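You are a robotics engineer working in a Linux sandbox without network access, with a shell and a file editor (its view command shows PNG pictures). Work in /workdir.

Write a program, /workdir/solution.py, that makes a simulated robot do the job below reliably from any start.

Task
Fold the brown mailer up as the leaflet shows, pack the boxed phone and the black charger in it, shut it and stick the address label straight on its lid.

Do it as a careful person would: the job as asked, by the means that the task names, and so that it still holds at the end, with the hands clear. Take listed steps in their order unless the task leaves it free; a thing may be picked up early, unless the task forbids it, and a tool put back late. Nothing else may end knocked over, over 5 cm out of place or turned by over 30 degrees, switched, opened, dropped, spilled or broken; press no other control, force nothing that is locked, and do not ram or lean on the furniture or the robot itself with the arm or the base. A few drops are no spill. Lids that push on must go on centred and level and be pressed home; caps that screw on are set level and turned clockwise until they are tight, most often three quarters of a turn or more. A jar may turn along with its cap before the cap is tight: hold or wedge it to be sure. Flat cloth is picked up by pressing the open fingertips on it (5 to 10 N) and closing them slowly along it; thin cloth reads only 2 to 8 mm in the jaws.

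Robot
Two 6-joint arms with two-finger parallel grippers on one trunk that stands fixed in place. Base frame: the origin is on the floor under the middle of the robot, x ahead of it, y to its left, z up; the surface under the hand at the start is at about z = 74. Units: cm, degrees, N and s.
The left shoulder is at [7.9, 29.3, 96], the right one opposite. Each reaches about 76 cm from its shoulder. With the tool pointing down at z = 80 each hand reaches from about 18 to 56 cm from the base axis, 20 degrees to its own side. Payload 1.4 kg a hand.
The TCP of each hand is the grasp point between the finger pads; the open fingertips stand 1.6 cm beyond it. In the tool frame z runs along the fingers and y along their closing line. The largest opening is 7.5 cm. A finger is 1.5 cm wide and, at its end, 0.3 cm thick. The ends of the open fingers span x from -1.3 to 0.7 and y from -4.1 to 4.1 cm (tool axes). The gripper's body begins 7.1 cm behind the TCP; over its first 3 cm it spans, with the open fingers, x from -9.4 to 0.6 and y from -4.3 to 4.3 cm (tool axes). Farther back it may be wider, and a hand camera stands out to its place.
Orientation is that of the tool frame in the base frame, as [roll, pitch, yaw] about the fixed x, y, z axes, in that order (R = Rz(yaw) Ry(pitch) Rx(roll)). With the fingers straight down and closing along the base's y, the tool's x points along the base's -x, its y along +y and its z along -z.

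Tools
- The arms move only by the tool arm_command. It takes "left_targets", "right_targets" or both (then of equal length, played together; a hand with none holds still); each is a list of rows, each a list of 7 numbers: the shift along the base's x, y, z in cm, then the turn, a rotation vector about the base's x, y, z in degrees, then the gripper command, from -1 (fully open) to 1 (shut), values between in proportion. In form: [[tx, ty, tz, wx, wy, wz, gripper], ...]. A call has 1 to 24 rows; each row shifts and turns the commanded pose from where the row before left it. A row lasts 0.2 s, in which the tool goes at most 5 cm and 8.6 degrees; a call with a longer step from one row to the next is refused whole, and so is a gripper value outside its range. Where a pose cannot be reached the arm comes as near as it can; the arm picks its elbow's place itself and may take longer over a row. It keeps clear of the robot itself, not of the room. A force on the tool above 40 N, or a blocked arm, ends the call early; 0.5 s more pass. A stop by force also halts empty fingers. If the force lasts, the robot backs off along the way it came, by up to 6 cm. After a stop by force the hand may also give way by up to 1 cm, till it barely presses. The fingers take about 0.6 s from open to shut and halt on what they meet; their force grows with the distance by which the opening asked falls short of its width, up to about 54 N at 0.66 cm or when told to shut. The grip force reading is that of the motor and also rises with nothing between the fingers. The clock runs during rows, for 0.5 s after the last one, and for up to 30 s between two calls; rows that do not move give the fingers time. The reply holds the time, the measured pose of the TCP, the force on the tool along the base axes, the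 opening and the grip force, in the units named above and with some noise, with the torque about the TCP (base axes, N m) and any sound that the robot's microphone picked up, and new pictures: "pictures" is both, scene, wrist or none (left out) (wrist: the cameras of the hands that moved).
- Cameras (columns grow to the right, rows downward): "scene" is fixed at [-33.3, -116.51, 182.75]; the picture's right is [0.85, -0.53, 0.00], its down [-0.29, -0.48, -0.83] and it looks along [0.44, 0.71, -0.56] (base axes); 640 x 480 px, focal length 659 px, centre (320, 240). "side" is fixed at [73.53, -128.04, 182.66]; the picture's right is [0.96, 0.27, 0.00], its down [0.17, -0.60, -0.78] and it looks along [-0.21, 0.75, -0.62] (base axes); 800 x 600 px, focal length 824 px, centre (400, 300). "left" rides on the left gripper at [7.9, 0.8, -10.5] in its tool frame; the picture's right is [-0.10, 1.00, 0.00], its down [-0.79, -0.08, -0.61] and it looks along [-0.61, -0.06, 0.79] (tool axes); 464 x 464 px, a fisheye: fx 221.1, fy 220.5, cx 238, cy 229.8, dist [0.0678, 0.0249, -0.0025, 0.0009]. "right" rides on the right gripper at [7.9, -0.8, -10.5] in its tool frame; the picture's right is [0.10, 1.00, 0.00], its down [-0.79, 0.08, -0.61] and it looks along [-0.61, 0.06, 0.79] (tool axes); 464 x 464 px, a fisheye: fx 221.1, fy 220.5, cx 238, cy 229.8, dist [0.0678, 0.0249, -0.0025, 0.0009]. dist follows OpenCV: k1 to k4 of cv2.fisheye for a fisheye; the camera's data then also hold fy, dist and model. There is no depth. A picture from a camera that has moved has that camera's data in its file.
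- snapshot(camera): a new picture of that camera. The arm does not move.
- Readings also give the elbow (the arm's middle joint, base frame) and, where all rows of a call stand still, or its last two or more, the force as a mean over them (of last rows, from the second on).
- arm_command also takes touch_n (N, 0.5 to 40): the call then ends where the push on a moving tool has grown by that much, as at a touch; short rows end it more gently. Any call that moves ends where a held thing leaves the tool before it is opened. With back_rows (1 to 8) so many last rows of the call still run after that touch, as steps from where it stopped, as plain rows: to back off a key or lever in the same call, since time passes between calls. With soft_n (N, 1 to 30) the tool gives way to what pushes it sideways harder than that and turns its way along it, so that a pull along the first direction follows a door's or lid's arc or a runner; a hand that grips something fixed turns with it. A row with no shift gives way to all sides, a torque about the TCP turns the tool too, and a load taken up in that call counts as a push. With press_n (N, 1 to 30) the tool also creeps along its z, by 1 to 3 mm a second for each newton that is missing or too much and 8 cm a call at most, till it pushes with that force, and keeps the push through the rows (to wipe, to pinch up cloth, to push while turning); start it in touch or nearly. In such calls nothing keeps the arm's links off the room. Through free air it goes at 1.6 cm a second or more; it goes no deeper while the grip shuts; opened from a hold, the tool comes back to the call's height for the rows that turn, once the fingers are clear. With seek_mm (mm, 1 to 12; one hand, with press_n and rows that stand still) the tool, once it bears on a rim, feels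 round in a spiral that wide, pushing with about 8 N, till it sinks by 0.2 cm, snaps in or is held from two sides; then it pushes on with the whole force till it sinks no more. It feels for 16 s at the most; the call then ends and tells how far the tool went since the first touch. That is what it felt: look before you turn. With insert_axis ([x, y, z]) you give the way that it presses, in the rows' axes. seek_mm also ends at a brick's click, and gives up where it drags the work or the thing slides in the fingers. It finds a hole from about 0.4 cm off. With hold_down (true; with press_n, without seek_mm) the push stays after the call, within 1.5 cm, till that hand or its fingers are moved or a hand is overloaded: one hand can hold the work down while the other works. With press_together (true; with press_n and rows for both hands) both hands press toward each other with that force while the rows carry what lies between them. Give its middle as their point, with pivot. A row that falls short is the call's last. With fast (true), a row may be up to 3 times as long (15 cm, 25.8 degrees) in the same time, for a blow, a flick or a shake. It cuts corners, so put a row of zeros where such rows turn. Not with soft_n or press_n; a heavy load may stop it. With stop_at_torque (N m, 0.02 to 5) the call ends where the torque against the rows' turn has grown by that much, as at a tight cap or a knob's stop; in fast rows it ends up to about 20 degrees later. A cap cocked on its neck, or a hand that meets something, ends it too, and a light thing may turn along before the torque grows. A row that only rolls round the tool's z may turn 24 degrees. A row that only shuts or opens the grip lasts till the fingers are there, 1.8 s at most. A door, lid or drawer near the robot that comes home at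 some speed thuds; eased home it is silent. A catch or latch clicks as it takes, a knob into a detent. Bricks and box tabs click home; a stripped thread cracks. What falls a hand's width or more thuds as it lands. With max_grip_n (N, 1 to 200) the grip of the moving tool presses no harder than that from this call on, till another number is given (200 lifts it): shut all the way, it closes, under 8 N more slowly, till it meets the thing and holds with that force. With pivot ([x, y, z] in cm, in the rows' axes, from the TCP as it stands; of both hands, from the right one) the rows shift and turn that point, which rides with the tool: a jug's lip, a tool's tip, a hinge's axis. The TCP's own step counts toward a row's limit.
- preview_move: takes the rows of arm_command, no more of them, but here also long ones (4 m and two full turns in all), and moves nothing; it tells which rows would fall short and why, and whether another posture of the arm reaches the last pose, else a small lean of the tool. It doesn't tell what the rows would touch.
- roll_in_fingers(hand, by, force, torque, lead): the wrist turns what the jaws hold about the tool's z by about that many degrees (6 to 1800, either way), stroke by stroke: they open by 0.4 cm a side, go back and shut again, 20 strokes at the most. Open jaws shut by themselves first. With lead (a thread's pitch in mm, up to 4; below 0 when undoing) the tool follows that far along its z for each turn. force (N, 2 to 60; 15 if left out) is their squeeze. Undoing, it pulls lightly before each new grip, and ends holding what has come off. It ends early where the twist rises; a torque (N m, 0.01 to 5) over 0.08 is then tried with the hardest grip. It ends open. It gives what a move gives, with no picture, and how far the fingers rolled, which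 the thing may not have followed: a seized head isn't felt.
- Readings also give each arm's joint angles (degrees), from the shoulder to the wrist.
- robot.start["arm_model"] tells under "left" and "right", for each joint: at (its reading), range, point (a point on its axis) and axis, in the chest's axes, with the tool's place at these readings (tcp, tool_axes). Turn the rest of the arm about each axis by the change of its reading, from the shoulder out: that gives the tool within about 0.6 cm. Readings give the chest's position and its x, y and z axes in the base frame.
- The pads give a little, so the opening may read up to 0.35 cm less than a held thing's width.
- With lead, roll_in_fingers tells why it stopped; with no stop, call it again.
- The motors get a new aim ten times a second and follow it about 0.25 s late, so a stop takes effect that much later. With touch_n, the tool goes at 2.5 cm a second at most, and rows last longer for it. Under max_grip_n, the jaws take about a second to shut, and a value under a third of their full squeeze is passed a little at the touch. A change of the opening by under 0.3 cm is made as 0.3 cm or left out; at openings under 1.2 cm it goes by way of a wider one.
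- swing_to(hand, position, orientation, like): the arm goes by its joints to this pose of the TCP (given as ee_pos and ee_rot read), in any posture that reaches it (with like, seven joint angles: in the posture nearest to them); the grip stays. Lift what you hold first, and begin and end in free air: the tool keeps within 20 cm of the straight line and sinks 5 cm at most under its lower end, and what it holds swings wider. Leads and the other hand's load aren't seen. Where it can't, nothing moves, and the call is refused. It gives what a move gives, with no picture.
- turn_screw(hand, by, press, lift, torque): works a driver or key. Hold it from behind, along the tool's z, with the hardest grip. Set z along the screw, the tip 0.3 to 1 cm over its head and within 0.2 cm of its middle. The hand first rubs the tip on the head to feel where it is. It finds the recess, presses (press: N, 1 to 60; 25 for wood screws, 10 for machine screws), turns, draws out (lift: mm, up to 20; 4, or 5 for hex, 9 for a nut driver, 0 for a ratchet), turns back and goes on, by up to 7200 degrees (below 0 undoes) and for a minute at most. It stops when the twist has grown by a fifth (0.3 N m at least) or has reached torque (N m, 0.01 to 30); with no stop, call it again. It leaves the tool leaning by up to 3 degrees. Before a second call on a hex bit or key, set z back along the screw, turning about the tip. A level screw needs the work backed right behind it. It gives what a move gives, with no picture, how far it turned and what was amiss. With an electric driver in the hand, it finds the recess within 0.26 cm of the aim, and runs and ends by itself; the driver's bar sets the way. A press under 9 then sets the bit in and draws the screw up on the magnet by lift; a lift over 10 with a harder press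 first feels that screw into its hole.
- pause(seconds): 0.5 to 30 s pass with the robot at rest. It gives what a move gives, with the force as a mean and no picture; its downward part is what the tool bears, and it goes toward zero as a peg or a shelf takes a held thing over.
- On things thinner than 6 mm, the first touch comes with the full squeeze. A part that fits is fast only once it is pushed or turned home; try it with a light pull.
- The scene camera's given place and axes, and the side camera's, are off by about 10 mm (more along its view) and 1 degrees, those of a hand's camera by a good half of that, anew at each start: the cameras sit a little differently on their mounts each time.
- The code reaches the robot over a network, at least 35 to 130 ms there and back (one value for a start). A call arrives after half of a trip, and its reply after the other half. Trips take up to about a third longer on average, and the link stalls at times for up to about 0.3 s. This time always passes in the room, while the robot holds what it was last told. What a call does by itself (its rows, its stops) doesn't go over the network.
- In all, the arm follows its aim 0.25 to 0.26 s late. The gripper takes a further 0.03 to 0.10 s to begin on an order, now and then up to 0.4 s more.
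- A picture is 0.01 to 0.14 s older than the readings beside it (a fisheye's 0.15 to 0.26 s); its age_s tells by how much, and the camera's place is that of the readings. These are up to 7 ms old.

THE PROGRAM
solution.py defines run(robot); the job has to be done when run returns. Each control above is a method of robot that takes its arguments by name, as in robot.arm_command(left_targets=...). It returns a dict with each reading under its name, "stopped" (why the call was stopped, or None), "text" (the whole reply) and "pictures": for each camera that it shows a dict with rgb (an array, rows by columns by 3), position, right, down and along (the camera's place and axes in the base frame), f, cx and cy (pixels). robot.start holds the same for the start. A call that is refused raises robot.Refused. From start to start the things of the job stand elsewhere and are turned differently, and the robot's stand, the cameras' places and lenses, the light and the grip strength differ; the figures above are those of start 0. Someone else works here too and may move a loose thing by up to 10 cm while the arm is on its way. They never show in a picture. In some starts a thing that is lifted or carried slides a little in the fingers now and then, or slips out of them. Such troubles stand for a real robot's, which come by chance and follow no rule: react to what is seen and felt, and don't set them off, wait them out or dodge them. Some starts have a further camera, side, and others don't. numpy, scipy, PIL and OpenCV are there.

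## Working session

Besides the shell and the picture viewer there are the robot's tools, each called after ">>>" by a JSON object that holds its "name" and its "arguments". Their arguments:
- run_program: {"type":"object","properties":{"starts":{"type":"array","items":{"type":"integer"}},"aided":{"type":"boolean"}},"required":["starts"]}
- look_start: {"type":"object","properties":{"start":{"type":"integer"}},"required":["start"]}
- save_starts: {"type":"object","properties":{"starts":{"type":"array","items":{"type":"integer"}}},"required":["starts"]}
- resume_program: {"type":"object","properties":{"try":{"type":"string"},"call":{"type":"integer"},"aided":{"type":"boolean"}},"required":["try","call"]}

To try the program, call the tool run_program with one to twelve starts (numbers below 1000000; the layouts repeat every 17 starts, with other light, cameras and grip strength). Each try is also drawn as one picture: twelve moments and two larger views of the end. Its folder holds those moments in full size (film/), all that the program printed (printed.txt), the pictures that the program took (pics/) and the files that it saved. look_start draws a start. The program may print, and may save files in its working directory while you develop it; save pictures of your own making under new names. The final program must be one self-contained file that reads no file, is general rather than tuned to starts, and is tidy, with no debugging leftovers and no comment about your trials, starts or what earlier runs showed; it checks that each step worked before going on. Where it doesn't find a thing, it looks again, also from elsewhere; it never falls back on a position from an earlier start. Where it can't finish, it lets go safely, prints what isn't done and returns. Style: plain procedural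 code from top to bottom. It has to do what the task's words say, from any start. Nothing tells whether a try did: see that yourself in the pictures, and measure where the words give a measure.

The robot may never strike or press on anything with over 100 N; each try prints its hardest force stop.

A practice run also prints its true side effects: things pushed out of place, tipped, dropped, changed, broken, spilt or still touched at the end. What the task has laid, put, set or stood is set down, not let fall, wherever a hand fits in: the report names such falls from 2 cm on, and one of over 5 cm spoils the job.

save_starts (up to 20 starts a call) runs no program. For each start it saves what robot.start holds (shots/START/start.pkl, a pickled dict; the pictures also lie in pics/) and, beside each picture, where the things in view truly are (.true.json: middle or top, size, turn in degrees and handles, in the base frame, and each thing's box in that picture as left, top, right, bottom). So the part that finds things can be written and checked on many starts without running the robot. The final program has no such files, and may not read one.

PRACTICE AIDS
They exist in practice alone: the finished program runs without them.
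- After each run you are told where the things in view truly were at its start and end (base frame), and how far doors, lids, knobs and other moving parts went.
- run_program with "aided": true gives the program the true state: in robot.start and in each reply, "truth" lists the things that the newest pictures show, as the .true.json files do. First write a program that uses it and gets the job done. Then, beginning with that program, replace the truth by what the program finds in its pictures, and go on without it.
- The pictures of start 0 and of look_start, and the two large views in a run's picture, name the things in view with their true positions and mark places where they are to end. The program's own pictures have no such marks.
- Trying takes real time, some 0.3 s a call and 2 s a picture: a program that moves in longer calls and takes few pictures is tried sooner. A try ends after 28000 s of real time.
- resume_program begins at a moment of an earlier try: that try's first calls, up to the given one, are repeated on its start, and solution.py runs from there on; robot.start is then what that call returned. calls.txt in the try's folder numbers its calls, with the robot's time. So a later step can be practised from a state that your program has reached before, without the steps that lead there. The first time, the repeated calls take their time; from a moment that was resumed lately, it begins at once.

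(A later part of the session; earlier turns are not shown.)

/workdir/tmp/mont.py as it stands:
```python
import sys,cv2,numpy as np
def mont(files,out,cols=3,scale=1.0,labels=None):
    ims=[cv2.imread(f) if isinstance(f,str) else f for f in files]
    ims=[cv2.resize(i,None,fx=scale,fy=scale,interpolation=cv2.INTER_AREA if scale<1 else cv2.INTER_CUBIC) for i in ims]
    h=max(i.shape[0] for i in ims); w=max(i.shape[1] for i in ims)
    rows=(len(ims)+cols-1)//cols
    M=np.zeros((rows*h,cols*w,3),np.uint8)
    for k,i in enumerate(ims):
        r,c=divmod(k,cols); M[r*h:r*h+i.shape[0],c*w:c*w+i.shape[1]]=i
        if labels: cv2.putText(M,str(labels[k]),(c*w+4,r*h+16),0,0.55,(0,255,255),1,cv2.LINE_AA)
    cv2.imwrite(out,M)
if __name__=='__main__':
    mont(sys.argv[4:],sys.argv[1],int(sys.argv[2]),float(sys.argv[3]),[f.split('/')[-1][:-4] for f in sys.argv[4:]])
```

View /workdir/tmp/a.png

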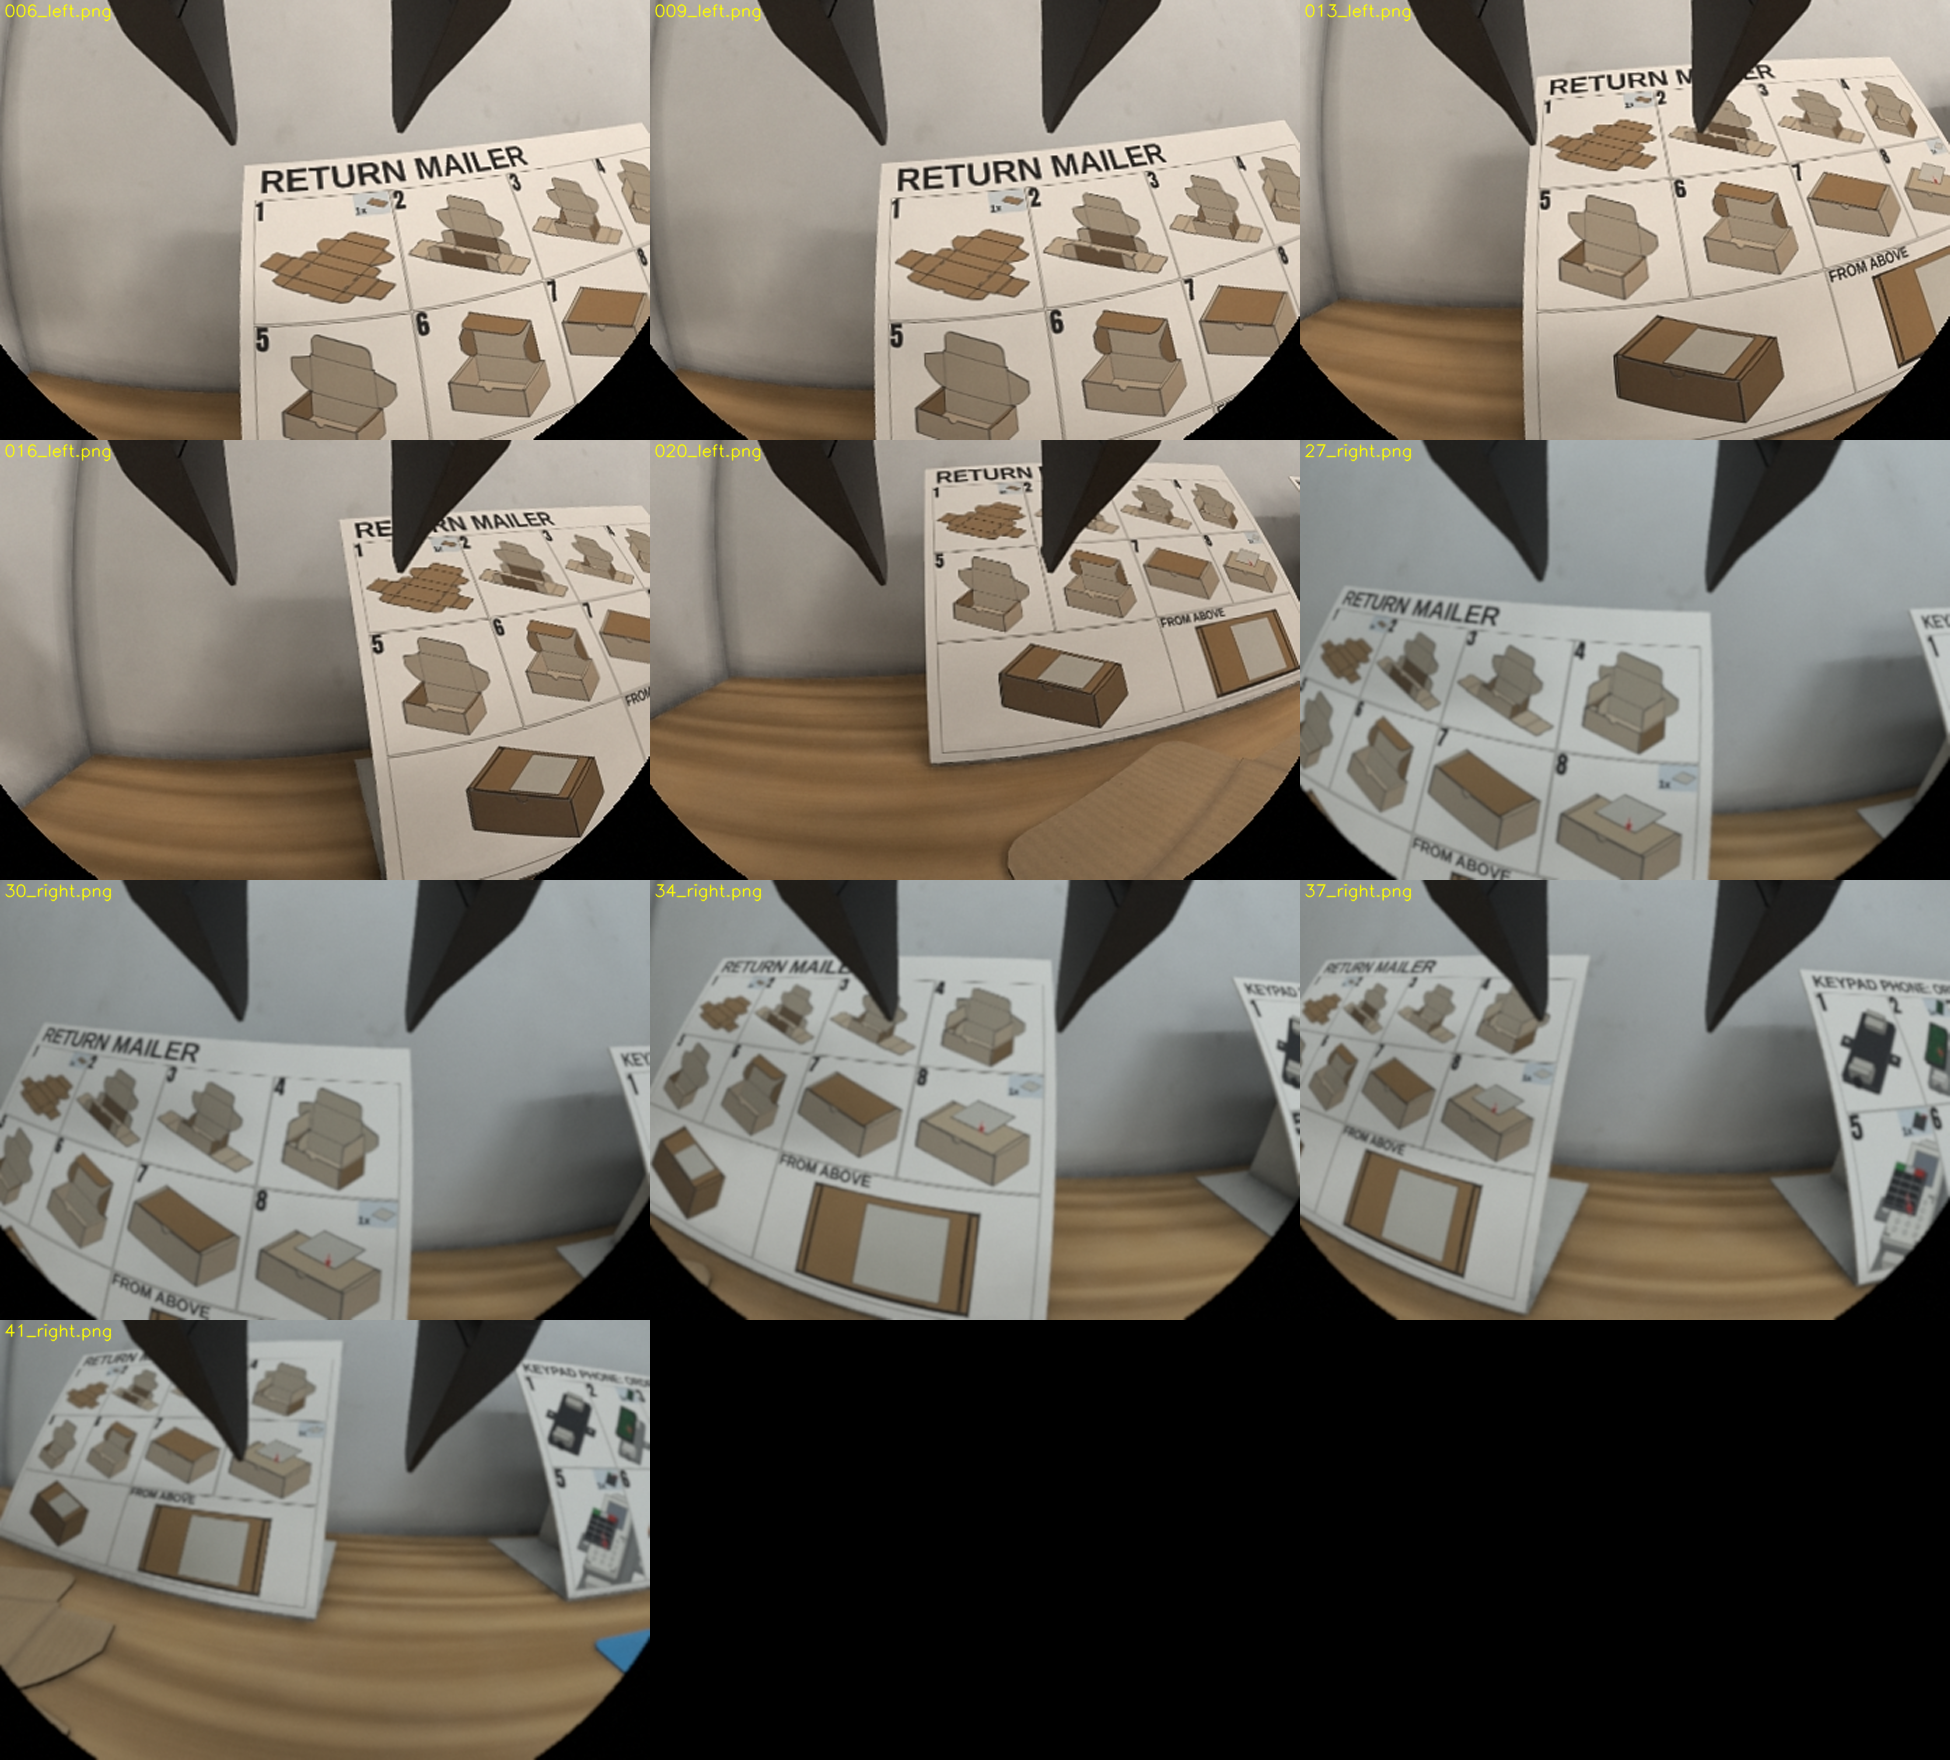

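```bash
cd /workdir
cat > kin.py <<'E'
import numpy as np, cv2
from scipy.spatial.transform import Rotation as Rot
def rv(w): return Rot.from_rotvec(np.asarray(w,float),degrees=True).as_matrix()
def Rx(a): return rv([a,0,0])
def Ry(a): return rv([0,a,0])
def Rz(a): return rv([0,0,a])
def logR(R): return Rot.from_matrix(R).as_rotvec(degrees=True)
def eul(e): return Rot.from_euler('xyz',e,degrees=True).as_matrix()
DOWN=np.diag([-1.,1,-1])
class Arm:
    def __init__(s,m,chest=(0,0,96)):
        k=[0,1,3,4,5,6]
        s.at=np.array(m['at'])[k]; s.rng=np.array(m['range'])[k]; s.pt=np.array(m['point'])[k]+chest
        s.ax=np.array(m['axis'])[k]; s.ax/=np.linalg.norm(s.ax,axis=1)[:,None]
        s.tcp=np.array(m['tcp'])+chest; s.R=Rot.from_matrix(np.array(m['tool_axes']).T).as_matrix()
    def fk(s,q):
        R=np.eye(3);t=np.zeros(3);P=[];A=[]
        for i in range(6):
            P.append(R@s.pt[i]+t);A.append(R@s.ax[i])
            Q=cv2.Rodrigues(s.ax[i]*np.radians(q[i]-s.at[i]))[0]
            t=t+R@(s.pt[i]-Q@s.pt[i]);R=R@Q
        return R@s.tcp+t,R@s.R,np.array(P),np.array(A)
    def jac(s,q):
        p,R,P,A=s.fk(q); return np.vstack([np.cross(A,p-P).T,A.T])
    def ik(s,p,R,q=None,it=60):
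        q=np.array(s.at if q is None else q,float)
        for _ in range(it):
            p0,R0,P,A=s.fk(q)
            e=np.r_[p-p0,15*cv2.Rodrigues(R@R0.T)[0].ravel()]
            if np.linalg.norm(e)<0.01: break
            J=np.vstack([np.cross(A,p0-P).T,15*A.T])
            d=np.degrees(np.linalg.solve(J.T@J+0.5*np.eye(6),J.T@e))
            q=np.clip(q+d*min(1,20/np.abs(d).max()),s.rng[:,0],s.rng[:,1])
        return q,np.linalg.norm(e)
    def margin(s,q): return np.minimum(q-s.rng[:,0],s.rng[:,1]-q).min()
def camR(c): return np.array([c['right'],c['down'],c['along']],float)
def project(c,P):
    X=(np.asarray(P,float)-c['position'])@camR(c).T
    if 'dist' in c:
        r=np.hypot(X[...,0],X[...,1])+1e-9; t=np.arctan2(r,X[...,2]); k=c['dist']
        s=t*(1+k[0]*t**2+k[1]*t**4+k[2]*t**6+k[3]*t**8)/r
        return np.stack([c['cx']+c['f']*s*X[...,0],c['cy']+c['fy']*s*X[...,1]],-1)
    return np.stack([c['cx']+c['f']*X[...,0]/X[...,2],c['cy']+c['f']*X[...,1]/X[...,2]],-1)
def rays(c,uv):
    uv=np.asarray(uv,float); x=(uv[...,0]-c['cx'])/c['f']; y=(uv[...,1]-c['cy'])/c.get('fy',c['f'])
    if 'dist' in c:
        d=np.hypot(x,y)+1e-9; t=d.copy(); k=c['dist']
        for _ in range(12): t=d/(1+k[0]*t**2+k[1]*t**4+k[2]*t**6+k[3]*t**8)
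        X=np.stack([np.sin(t)*x/d,np.sin(t)*y/d,np.cos(t)],-1)
    else:
        X=np.stack([x,y,np.ones_like(x)],-1); X/=np.linalg.norm(X,axis=-1,keepdims=True)
    return X@camR(c)
def onplane(c,uv,z):
    r=rays(c,uv); return c['position']+r*((z-c['position'][2])/r[...,2])[...,None]
def loadcam(png):
    import json
    c=json.load(open(png[:-4]+'.json')); c={k:(np.array(v) if isinstance(v,list) else v) for k,v in c.items()}
    c['rgb']=cv2.imread(png)[...,::-1].copy(); return c
def ortho(c,o,ex,ey,xr,yr,ppc):
    xs=np.arange(xr[0],xr[1],1/ppc); ys=np.arange(yr[0],yr[1],1/ppc)
    P=np.asarray(o)+xs[None,:,None]*np.asarray(ex)+ys[:,None,None]*np.asarray(ey)
    uv=project(c,P).astype(np.float32)
    return cv2.remap(c['rgb'],uv[...,0],uv[...,1],cv2.INTER_CUBIC)
E
cat > solution.py <<'E'
import sys,os
print(os.getcwd(),os.listdir('.'))
sys.path.insert(0,'/workdir')
from kin import *
def run(robot):
    st=robot.start
    cur={h:[np.array(st[h+'_ee_pos']),eul(st[h+'_ee_rot'])] for h in ('left','right')}
    def go(h,p,R,g=-1,**k):
        p0,R0=cur[h]; dp=np.array(p)-p0; w=logR(R@R0.T)
        n=int(max(1,np.ceil(np.linalg.norm(dp)/3),np.ceil(np.linalg.norm(w)/7)))
        rows=[[*(dp/n),*(w/n),g]]*n+[[0]*6+[g]]*2
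        r=robot.arm_command(**{h+'_targets':rows},**k)
        cur[h]=[np.array(p,float),R]
        print(h,p,r[h+'_ee_pos'],r[h+'_ee_rot'],r['stopped'],r[h+'_contact_force'],r[h+'_joint angles']); return r
    print(robot.preview_move(left_targets=[[5,0,0,0,0,0,-1],[50,0,0,0,0,0,-1]]))
    go('right',[30,-35,100],DOWN)
    for p,a,y in [([40,8,96],20,0),([52,12,92],35,0),([34,20,88],10,0),([30,4,88],10,0),([40,0,88],25,0),([56,12,86],40,0),([36,44,94],10,0),([38,36,88],20,20),([27,42,88],15,0)]:
        r=go('left',p,Rz(y)@Ry(-a)@DOWN,1,pictures='wrist')
    print({k:v for k,v in r.items() if k not in('pictures',)})
    go('left',[36,25,100],DOWN)
    go('left',[36,2,92],DOWN,-1)
    go('right',[33,-16,92],Rz(90)@Ry(-40)@DOWN,-1,pictures='both')
    go('left',[36,2,92],DOWN,1); robot.snapshot(camera='right')
    go('left',[36,2,92],Rz(-45)@DOWN,1); robot.snapshot(camera='right')
    go('left',[36,2,92],Rz(-90)@DOWN,1); robot.snapshot(camera='right')
    go('left',[36,2,92],Rz(-90)@DOWN,-1); robot.snapshot(camera='right')
E
python3 - <<'E'
import pickle,sys
from kin import *
d=pickle.load(open('shots/0/start.pkl','rb'))
L=Arm(d['arm_model']['left']);R=Arm(d['arm_model']['right'])
for p,a,y in [([40,8,96],20,0),([52,12,92],35,0),([34,20,88],10,0),([30,4,88],10,0),([40,0,88],25,0),([56,12,86],40,0),([36,44,94],10,0),([38,36,88],20,20),([27,42,88],15,0),([36,2,92],0,-90)]:
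    print(L.ik(np.array(p),Rz(y)@Ry(-a)@DOWN))
print(R.ik(np.array([33,-16,92]),Rz(90)@Ry(-40)@DOWN))
print(L.fk([32.3, 23.3, 73.3, 57.9, 105.0, 28.6])[0])
print(L.fk([0,0,90,0,90,0]))
E
```

```text
(array([ 34.14143826,  21.89936721,  82.49273587,  58.8476514 ,
       101.06117654,  32.51031937]), np.float64(0.00019225117907427377))
(array([ 24.19480818,  29.80353233,  84.29828418,  33.33725309,
       103.59424182,  20.21210603]), np.float64(0.005147098950874868))
(array([ 18.75802475,   9.89598623, 116.15522252,  44.47272228,
        93.19641892,  18.49727163]), np.float64(0.0010221551880890683))
(array([ 45.61413471,  21.27932978, 101.25161065,  50.43339541,
        97.11754841,  45.18124197]), np.float64(0.00791851923368638))
(array([ 44.10262729,  32.84524639,  85.21959053,  43.42478055,
       107.099219  ,  41.2989289 ]), np.float64(0.00021349758807206052))
(array([ 22.86873645,  38.25790817,  87.16925493,  16.86265837,
       104.46136571,  17.9096551 ]), np.float64(0.004477882123430328))
(array([-23.99741647,  13.6205494 ,  97.45593371,  59.76988735,
        85.94994265, -23.6706403 ]), np.float64(0.008645871968084948))
(array([-10.15291962,   7.4077112 , 119.9137925 ,  32.9528053 ,
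        93.34789541,   9.26781999]), np.float64(0.0008030148701835556))
(array([-29.80499922,  -6.01030146, 132.75393152,  40.16525499,
        82.61178713, -28.95442941]), np.float64(0.0061819805088302255))
(array([ 47.19856806,  39.91309719,  64.34274859,  75.74830275,
        89.99472569, -42.79678745]), np.float64(2.1146272015791487e-05))
(array([ 13.91394357,   0.63342117, 120.60205524,  47.35685875,
        51.39753166, -72.08844914]), np.float64(4.496113080894552e-05))
[ 44.67553212   8.24056293 100.06008608]
(array([ 56.53084089,  30.00070416, 124.00724248]), array([[ 6.84822345e-05, -1.07992762e-04,  9.99999992e-01],
       [ 9.73734491e-05,  9.99999989e-01,  1.07986093e-04],
       [-9.99999993e-01,  9.73660532e-05,  6.84927494e-05]]), array([[  6.        ,  30.        ,  91.91      ],
       [  7.99449231,  30.00065235,  96.        ],
       [  7.99767838,  29.99572564, 122.39857128],
       [ 32.49562861,  30.00094774, 128.40496847],
       [ 39.89218052,  29.99718443, 132.35949825],
       [ 43.42570128,  30.00054454, 128.40308324]]), array([[ 0.00000000e+00,  0.00000000e+00, -1.00000000e+00],
       [-1.72391752e-05,  1.00000000e+00,  0.00000000e+00],
       [-1.72391752e-05,  1.00000000e+00, -2.30502449e-17],
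       [-1.72391752e-05,  1.00000000e+00, -1.67760100e-17],
       [-7.27023699e-05, -1.25332890e-09,  9.99999997e-01],
       [-9.99999992e-01, -1.06500920e-04, -7.16424466e-05]]))
```

```bash
cd /workdir; sed -i "s/go('right',\[33,-16,92\],Rz(90)@Ry(-40)@DOWN,-1,pictures='both')/go('right',[37,-14,100],Rz(80)@Ry(-50)@DOWN,-1); go('right',[38,-5,99],Rz(80)@Ry(-55)@DOWN,-1,pictures='both')/; s/\[36,2,92\]/[38,4,91]/g" solution.py; python3 - <<'E'
import pickle,sys
from kin import *
d=pickle.load(open('shots/0/start.pkl','rb'))
L=Arm(d['arm_model']['left']);R=Arm(d['arm_model']['right'])
print(R.ik(np.array([38,-5,99]),Rz(80)@Ry(-55)@DOWN))
E
```

```text
(array([ 25.08496876,   3.64178044, 110.36696477,  26.59685233,
        47.90539751, -39.23821606]), np.float64(0.005450454455372796))
```

>>> {"name": "run_program", "arguments": {"starts": [0], "aided": true}}

```text
start 0: the program ran to its end; ended at 40 s after 23 calls; force stops 0; side effects: none; picture: runs/005_start0/film.png
truly, at the start (base frame, cm): brown mailer middle [36.8, 4.6, 74.1], turned -67.0 degrees; boxed phone middle [41.8, -31.6, 74.8], turned -22.0 degrees; brown mailer inside top [37.1, 4.8, 74.3], turned -67.0 degrees; black charger middle [25.6, -16.5, 75.0], turned -101.0 degrees; address label middle [35.1, 44.9, 81.5], turned -98.0 degrees; brown mailer left outer wall middle [31.7, 16.7, 74.1], turned to -0.0 degrees (shut 90.0, open 0.0); brown mailer right front ear middle [33.5, -9.6, 74.1], turned to -0.0 degrees (shut 90.0, open 0.0); brown mailer left back ear middle [40.0, 18.9, 74.1], turned to 0.0 degrees (shut 90.0, open 0.0); brown mailer left wall top middle [30.3, 20.0, 74.1], turned to 0.0 degrees (shut 90.0, open 0.0); brown mailer left inner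 wall middle [29.0, 23.3, 74.1], turned to 0.0 degrees (shut 90.0, open 0.0); brown mailer left front ear middle [24.3, 12.3, 74.1], turned to -0.0 degrees (shut 90.0, open 0.0); brown mailer back wall middle [44.8, 8.0, 74.1], turned to -0.0 degrees (shut 90.0, open 0.0); brown mailer right outer wall middle [41.8, -7.4, 74.1], turned to -0.0 degrees (shut 90.0, open 0.0); brown mailer right wall top middle [43.2, -10.8, 74.1], turned to 0.0 degrees (shut 90.0, open 0.0); brown mailer left lid wing middle [48.3, 21.5, 74.1], turned to 0.0 degrees (shut 90.0, open 0.0); brown mailer right inner wall middle [44.6, -14.0, 74.1], turned to 0.0 degrees (shut 90.0, open 0.0)
truly, at the end (base frame, cm): brown mailer middle [36.8, 4.6, 74.1], turned -67.0 degrees; boxed phone middle [41.8, -31.6, 74.8], turned -22.0 degrees; brown mailer inside top [37.1, 4.8, 74.3], turned -67.0 degrees; black charger middle [25.6, -16.5, 75.0], turned -101.0 degrees; address label middle [35.1, 44.9, 81.5], turned -98.0 degrees; brown mailer back wall middle [44.8, 8.0, 74.1], turned to -0.0 degrees (shut 90.0, open 0.0); brown mailer front wall middle [28.8, 1.3, 74.1], turned to 0.0 degrees (shut 90.0, open 0.0); brown mailer right outer wall middle [41.8, -7.4, 74.1], turned to -0.0 degrees (shut 90.0, open 0.0); brown mailer right back ear middle [49.2, -3.0, 74.1], turned to 0.0 degrees (shut 90.0, open 0.0); brown mailer left outer wall middle [31.7, 16.7, 74.1], turned to -0.0 degrees (shut 90.0, open 0.0); brown mailer left back ear middle [40.0, 18.9, 74.1], turned to 0.0 degrees (shut 90.0, open 0.0); brown mailer lid middle [52.6, 11.3, 74.1], turned to -0.0 degrees (shut 90.0, open 0.0); brown mailer right front ear middle [33.5, -9.6, 74.1], turned to -0.0 degrees (shut 90.0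, open 0.0); brown mailer left front ear middle [24.3, 12.3, 74.1], turned to -0.0 degrees (shut 90.0, open 0.0); brown mailer right wall top middle [43.2, -10.8, 74.1], turned to 0.0 degrees (shut 90.0, open 0.0); brown mailer left wall top middle [30.3, 20.0, 74.1], turned to 0.0 degrees (shut 90.0, open 0.0)
truly, parts that move: brown mailer left outer wall turns from 90 (shut) to 0 (open) degrees: -0 at the start, -0 to -0 on the way, -0 at the end; brown mailer right front ear turns from 90 (shut) to 0 (open) degrees: -0 at the start, -0 to -0 on the way, -0 at the end; brown mailer left back ear turns from 90 (shut) to 0 (open) degrees: 0 at the start, 0 to 0 on the way, 0 at the end; brown mailer left wall top turns from 90 (shut) to 0 (open) degrees: 0 at the start, 0 to 0 on the way, 0 at the end; brown mailer left inner wall turns from 90 (shut) to 0 (open) degrees: 0 at the start, 0 to 0 on the way, 0 at the end; brown mailer left front ear turns from 90 (shut) to 0 (open) degrees: -0 at the start, -0 to -0 on the way, -0 at the end; brown mailer back wall turns from 90 (shut) to 0 (open) degrees: -0 at the start, -0 to -0 on the way, -0 at the end; brown mailer right outer wall turns from 90 (shut) to 0 (open) degrees: -0 at the start, -0 to -0 on the way, -0 at the end
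'centre': [31.7, 16.7, 74.1], 'moves': 'turns', 'axis': [0.92, 0.39, 0.0], 'pivot': [33.0, 13.7, 74.1], 'now': -0.0, 'shut_open': [90.0, 0.0]}, {'name': 'brown mailer left back ear', 'centre': [40.0, 18.9, 74.1], 'handles': [[39.0, 20.4, 74.1]], 'moves': 'turns', 'axis': [0.92, 0.39, 0.0], 'pivot': [41.2, 16.8, 74.1], 'now': 0.0, 'shut_open': [90.0, 0.0]}, {'name': 'brown mailer left lid wing', 'centre': [48.3, 21.5, 74.1], 'handles': [[48.3, 24.1, 74.1]], 'moves': 'turns', 'axis': [0.92, 0.39, 0.0], 'pivot': [49.1, 19.2, 74.1], 'now': 0.0, 'shut_open': [90.0, 0.0]}, {'name': 'brown mailer left front ear', 'centre': [24.3, 12.3, 74.1], 'handles': [[24.0, 14.1, 74.1]], 'moves': 'turns', 'axis': [0.92, 0.39, 0.0], 'pivot': [25.1, 10.0, 74.1], 'now': -0.0, 'shut_open': [90.0, 0.0]}, {'name': 'key mat', 'centre': [41.9, -59.5, 78.7], 'size': [4.2, 5.4, 0.7], 'yaw': -90.0, 'tilt': 0, 'foot_top_z': [78.3, 79.0]}, {'name': 'inner frame', 'centre': [44.8, -59.5, 78.1], 'size': [4.9, 12.1, 0.9], 'yaw': -90.0, 'tilt': 0, 'foot_top_z': [77.6, 78.5]}, {'name': 'brown mailer right front ear', 'centre': [33.5, -9.6, 74.1], 'handles': [[34.6, -11.1, 74.1]], 'moves': 'turns', 'axis': [-0.92, -0.39, 0.0], 'pivot': [32.4, -7.5, 74.1], 'now': -0.0, 'shut_open': [90.0, 0.0]}, {'name': 'brown mailer right inner wall', 'centre': [44.6, -14.0, 74.1], 'handles': [[45.5, -16.2, 74.1]], 'moves': 'turns', 'axis': [-0.92, -0.39, 0.0], 'pivot': [43.3, -11.0, 74.1], 'now': 0.0, 'shut_open': [90.0, 0.0]}]}
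left [36, 25, 100] [35.75, 25.07, 100.15] [-179.8, 0.1, 179.7] None [-1.9, 1.6, -0.8] [8.2, 16.3, 0.0, 81.1, 82.5, 89.9, 7.9]
left [38, 4, 91] [37.73, 4.18, 91.52] [-179.4, -0.1, 179.7] None [-2.9, 2.6, -1.0] [35.4, 40.3, 0.0, 64.8, 74.6, 89.5, 35.0]
right [37, -14, 100] [36.72, -14.14, 100.04] [179.4, 49.8, -100.9] None [-1.5, -0.2, 0.1] [12.0, -1.1, 0.0, 108.3, 48.9, 45.0, -57.4]
right [38, -5, 99] [37.96, -5.19, 99.33] [-179.5, 55.3, -99.2] None [0.0, -0.8, 1.2] [24.7, 3.2, 0.0, 110.1, 27.3, 47.4, -40.0]
left [38, 4, 91] [37.86, 4.09, 91.46] [-179.4, 0.0, 179.9] None [-1.2, 1.4, 0.2] [35.4, 40.7, 0.0, 64.3, 74.7, 89.6, 35.3]
left [38, 4, 91] [38.23, 4.14, 91.33] [179.8, 0.6, 141.6] None [1.8, 0.9, -0.1] [38.8, 43.8, 0.0, 59.2, 76.4, 90.2, 0.4]
left [38, 4, 91] [38.22, 4.15, 91.32] [179.8, 0.5, 141.6] None [0.8, 0.7, 0.7] [38.8, 43.8, 0.0, 59.2, 76.4, 90.2, 0.4]
left [38, 4, 91] [38.68, 5.12, 91.34] [178.0, -0.1, 142.5] None [1.1, 2.6, -0.9] [38.0, 43.8, 0.0, 59.3, 77.0, 92.0, 0.6]
```

```bash
cd /workdir; cut -c1-900 runs/005_start0/printed.txt | head -14; python3 - <<'E'
import glob,cv2,sys
sys.path.insert(0,'tmp')
from mont import mont
fs=sorted(glob.glob('runs/005_start0/pics/*left.png'))[1:10]+sorted(glob.glob('runs/005_start0/pics/*right.png'))[1:4]
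print(fs)
mont([cv2.imread(f)[::-1,::-1].copy() for f in fs],'tmp/a.png',4,1,[f[-13:] for f in fs])
E
```

```text
/workdir/runs/005_start0 ['.link', 'solution.py', 'printed.txt', 'pics']
{'stopped': None, 'text': 'left hand would fall short: row 2 (row 2: joint 4 at its end (1 is at the shoulder); short by 45.5 cm and 0.0 degrees; no clear posture reaches the last pose from here)', 'left hand would fall short': 'row 2 (row 2: joint 4 at its end (1 is at the shoulder); short by 45.5 cm and 0.0 degrees; no clear posture reaches the last pose from here)', 'truth': [{'name': 'brown mailer', 'centre': [36.8, 4.6, 74.1], 'size': [19.6, 10.8, 0.3], 'yaw': -67.0, 'tilt': 0, 'foot_top_z': [74.0, 74.3]}, {'name': 'boxed phone', 'centre': [41.8, -31.6, 74.8], 'size': [13.2, 5.8, 1.7], 'yaw': -22.0, 'tilt': 0, 'foot_top_z': [74.0, 75.7]}, {'name': 'brown mailer inside', 'top': [37.1, 4.8, 74.3], 'size': [15.2, 8.1], 'yaw': -67.0}, {'name': 'black charger', 'centre': [25.6, -16.5, 75.0], 'size': [6.6, 3.8, 2.1], 'yaw': -101.0, 'tilt': 0, 'foot_top_z': [74.0, 76.1]}, {'name': 'address
right [30, -35, 100] [29.76, -34.85, 99.77] [-179.5, -0.2, 179.9] None [-2.6, 1.2, -0.6] [-9.5, 3.2, 0.0, 97.3, 79.6, 90.5, -9.4]
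left [40, 8, 96] [39.63, 8.12, 96.01] [179.9, 19.4, 179.8] None [-2.3, 1.9, -0.5] [34.2, 21.6, 0.0, 82.8, 59.4, 100.8, 32.5]
left [52, 12, 92] [51.98, 11.87, 92.44] [-179.7, 35.3, -179.9] None [0.8, 0.9, 0.4] [24.3, 29.4, 0.0, 84.0, 33.7, 103.6, 20.3]
left [34, 20, 88] [34.21, 19.78, 87.76] [179.6, 10.2, -179.9] None [2.2, -1.4, -0.4] [19.3, 10.6, 0.0, 115.8, 44.1, 93.7, 19.1]
left [30, 4, 88] [29.65, 3.85, 88.16] [-179.6, 10.0, 179.9] None [-1.2, 2.6, -1.0] [46.0, 20.6, 0.0, 101.8, 50.3, 96.9, 45.4]
left [40, 0, 88] [39.38, -0.29, 88.22] [-179.7, 24.7, 179.8] None [-1.3, 0.9, 0.8] [44.8, 32.2, 0.0, 85.7, 43.7, 106.9, 41.8]
left [56, 12, 86] [55.71, 12.2, 86.11] [179.6, 39.6, -179.9] None [-1.5, 0.3, -0.7] [22.9, 37.9, 0.0, 87.3, 17.7, 104.8, 18.1]
left [36, 44, 94] [35.79, 44.0, 94.23] [179.7, 9.9, -179.9] None [-1.9, -0.6, -0.5] [-24.0, 13.2, 0.0, 97.6, 60.1, 86.3, -23.6]
left [38, 36, 88] [38.09, 35.89, 87.91] [-179.7, 19.4, -160.3] None [2.7, 0.5, -0.2] [-10.2, 8.1, 0.0, 119.3, 33.4, 92.9, 9.0]
left [27, 42, 88] [27.29, 42.1, 88.02] [179.3, 15.2, -179.9] None [1.9, 0.0, 0.9] [-29.4, -5.8, 0.0, 132.5, 39.6, 83.3, -28.4]
{'stopped': None, 'text': "time: 22.6\nleft_ee_pos: [27.29, 42.1, 88.02]\nleft_ee_rot: [179.3, 15.2, -179.9]\nleft_contact_force: [1.9, 0.0, 0.9]\nleft_mean force: [2.51, 1.09, 0.25]\nleft_torque: [0.04, -0.01, -0.02]\nleft_gripper_width: 0.0\nleft_grip_force: 36.4\nleft_joint angles: [-29.4, -5.8, 0.0, 132.5, 39.6, 83.3, -28.4]\nleft_elbow: [5.41, 29.69, 122.29]\nright_ee_pos: [29.85, -34.9, 99.86]\nright_ee_rot: [-179.5, -0.1, 179.8]\nright_contact_force: [-1.3, 1.0, -1.3]\nright_mean force: [-1.13, 0.55, -0.59]\nright_torque: [-0.02, -0.01, -0.01]\nright_gripper_width: 7.49\nright_grip_force: 0.2\nright_joint angles: [-9.6, 3.2, 0.0, 97.1, 79.7, 90.5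, -9.4]\nright_elbow: [9.39, -30.61, 122.4]\nleft joints allow a turn about the tool's z of: [90.0, -160.0]\nchest position: [-0.02, 0.02, 96.02]\nchest axes: [[1.0, 0.0, 0.0], [0.0, 1.0, 0.0], [0.0, 0.0, 1.0]]", 'time': 22.6, 'left_ee_pos
left [36, 25, 100] [35.75, 25.07, 100.15] [-179.8, 0.1, 179.7] None [-1.9, 1.6, -0.8] [8.2, 16.3, 0.0, 81.1, 82.5, 89.9, 7.9]
['runs/005_start0/pics/003_left.png', 'runs/005_start0/pics/004_left.png', 'runs/005_start0/pics/006_left.png', 'runs/005_start0/pics/007_left.png', 'runs/005_start0/pics/008_left.png', 'runs/005_start0/pics/010_left.png', 'runs/005_start0/pics/011_left.png', 'runs/005_start0/pics/013_left.png', 'runs/005_start0/pics/014_left.png', 'runs/005_start0/pics/020_right.png', 'runs/005_start0/pics/022_right.png', 'runs/005_start0/pics/024_right.png']
```

View /workdir/tmp/a.png

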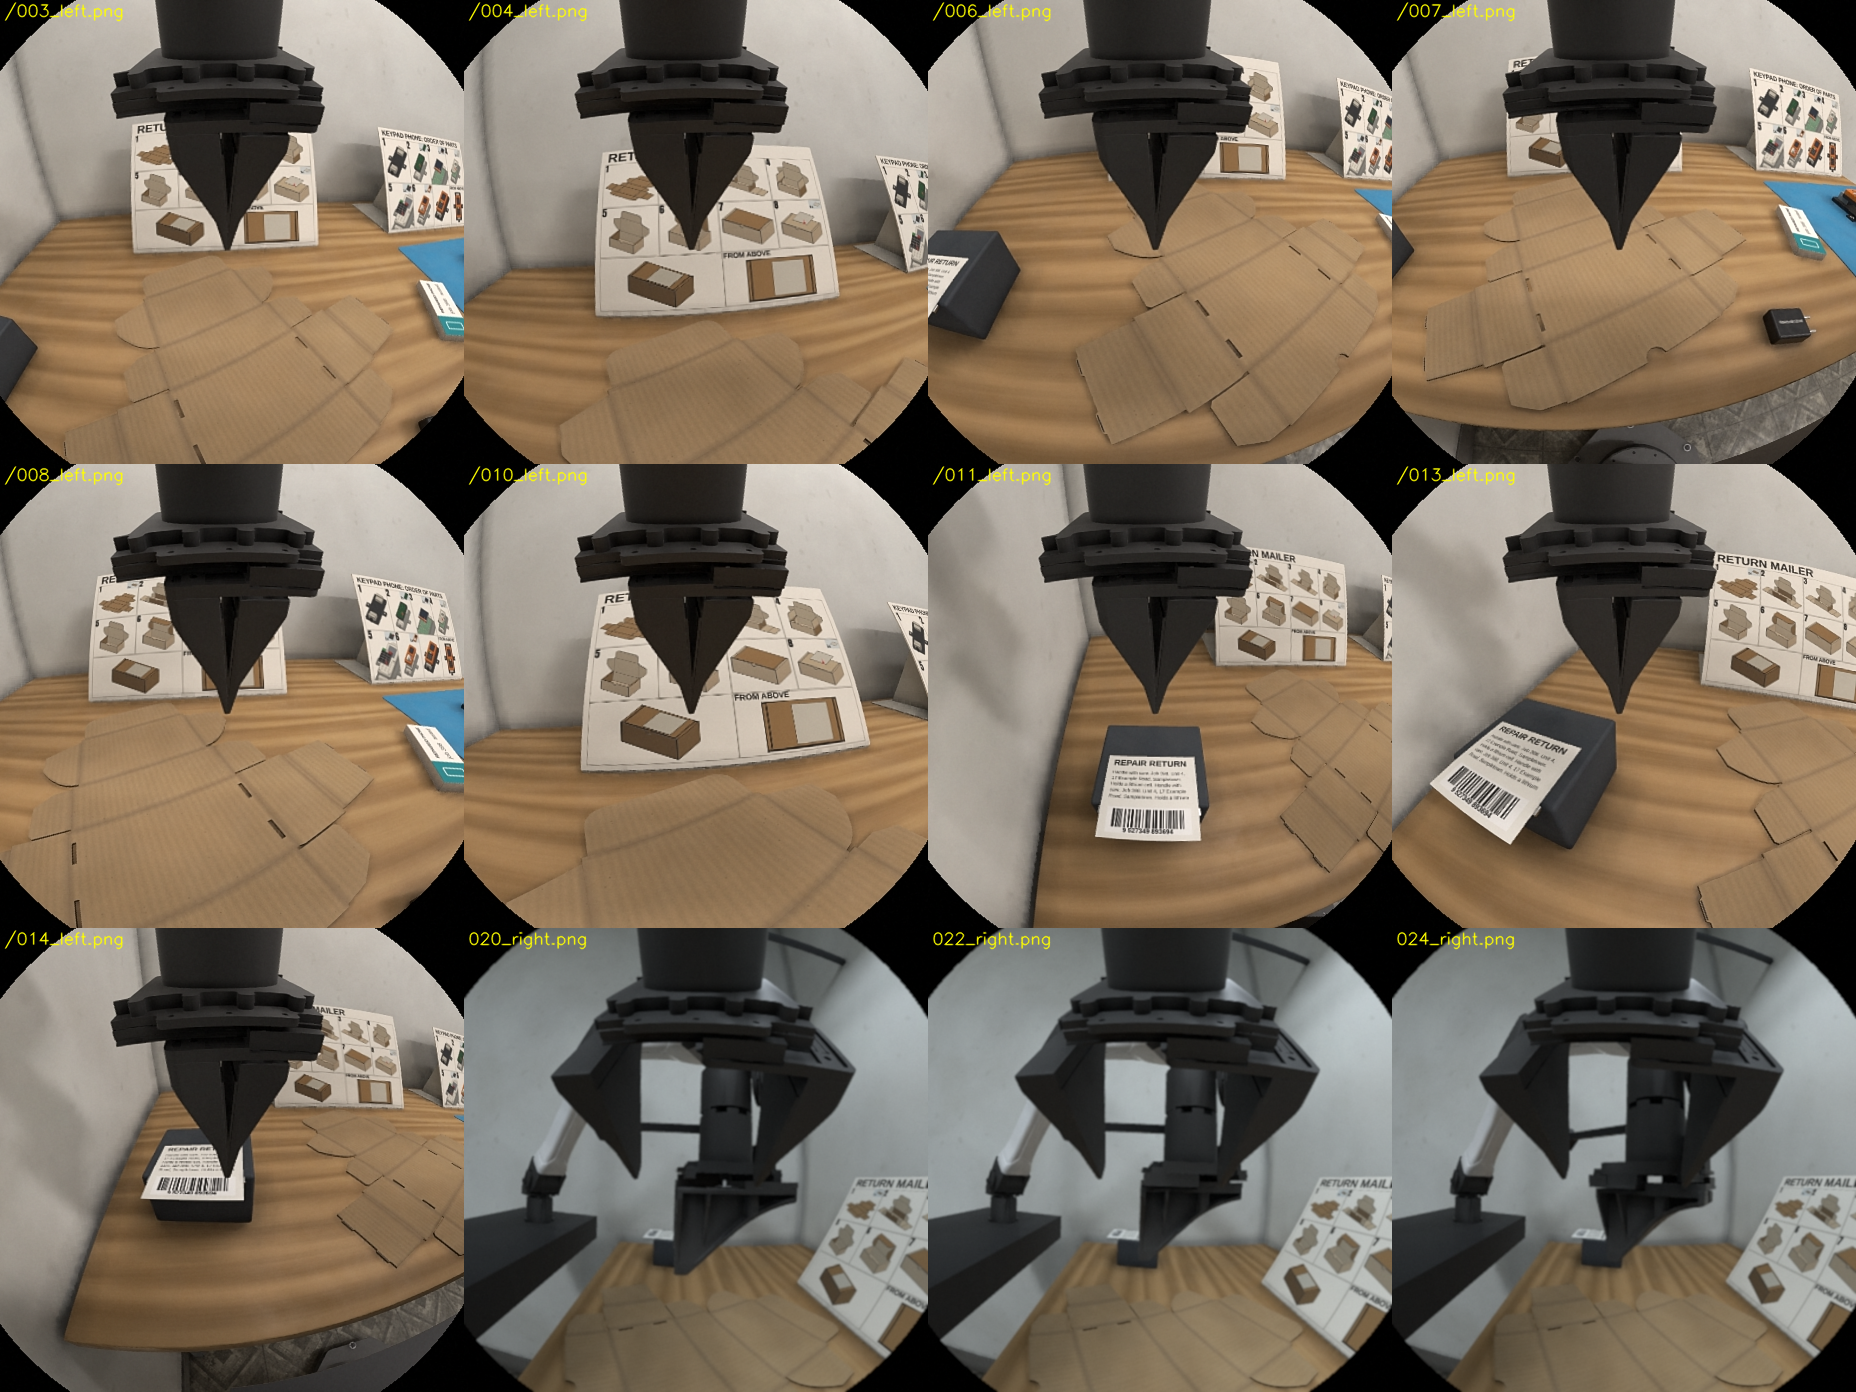

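```bash
cd /workdir; cat > tmp/t1.py <<'E'
import sys; sys.path[:0]=['.','tmp']
from kin import *; from mont import mont
o=np.array([36.8,4.6,74.3]); u=Rz(23)@[1,0,0]; v=Rz(23)@[0,1,0]
out=[]
for f,xr,yr in [('005_start0/pics/007_left.png',(-25,5),(-14,14)),('005_start0/pics/008_left.png',(-15,15),(-30,-2))]:
    c=loadcam('runs/'+f)
    im=ortho(c,o,-v,-u,xr,yr,30)[...,::-1].copy()
    im=np.clip((im.astype(float)-im.mean((0,1)))*2.5+140,0,255).astype(np.uint8)
    for x in range(xr[0],xr[1]): 
        for y in range(yr[0],yr[1]): cv2.circle(im,((x-xr[0])*30,(y-yr[0])*30),1 if x%5 or y%5 else 3,(255,0,0),-1)
    out.append(im)
mont(out,'tmp/a.png',2)
out=[]
for f in ['020_right.png','022_right.png']:
    c=loadcam('runs/005_start0/pics/'+f)
    im=ortho(c,[37.8,4.1 if f[2]=='2' else 0.3,91.5],[1,0,0],[0,0,-1],(-15,15),(-27,3),24)[...,::-1].copy()
    im=(255*(im/255.)**0.55).astype(np.uint8)
    for x in range(30): 
        for y in range(30): cv2.circle(im,(x*24,y*24),1 if x%5 or (y-27)%5 else 3,(0,0,255),-1)
    out.append(im)
mont(out,'tmp/b.png',2)
E
python3 tmp/t1.py
```

```text
(no output)
```

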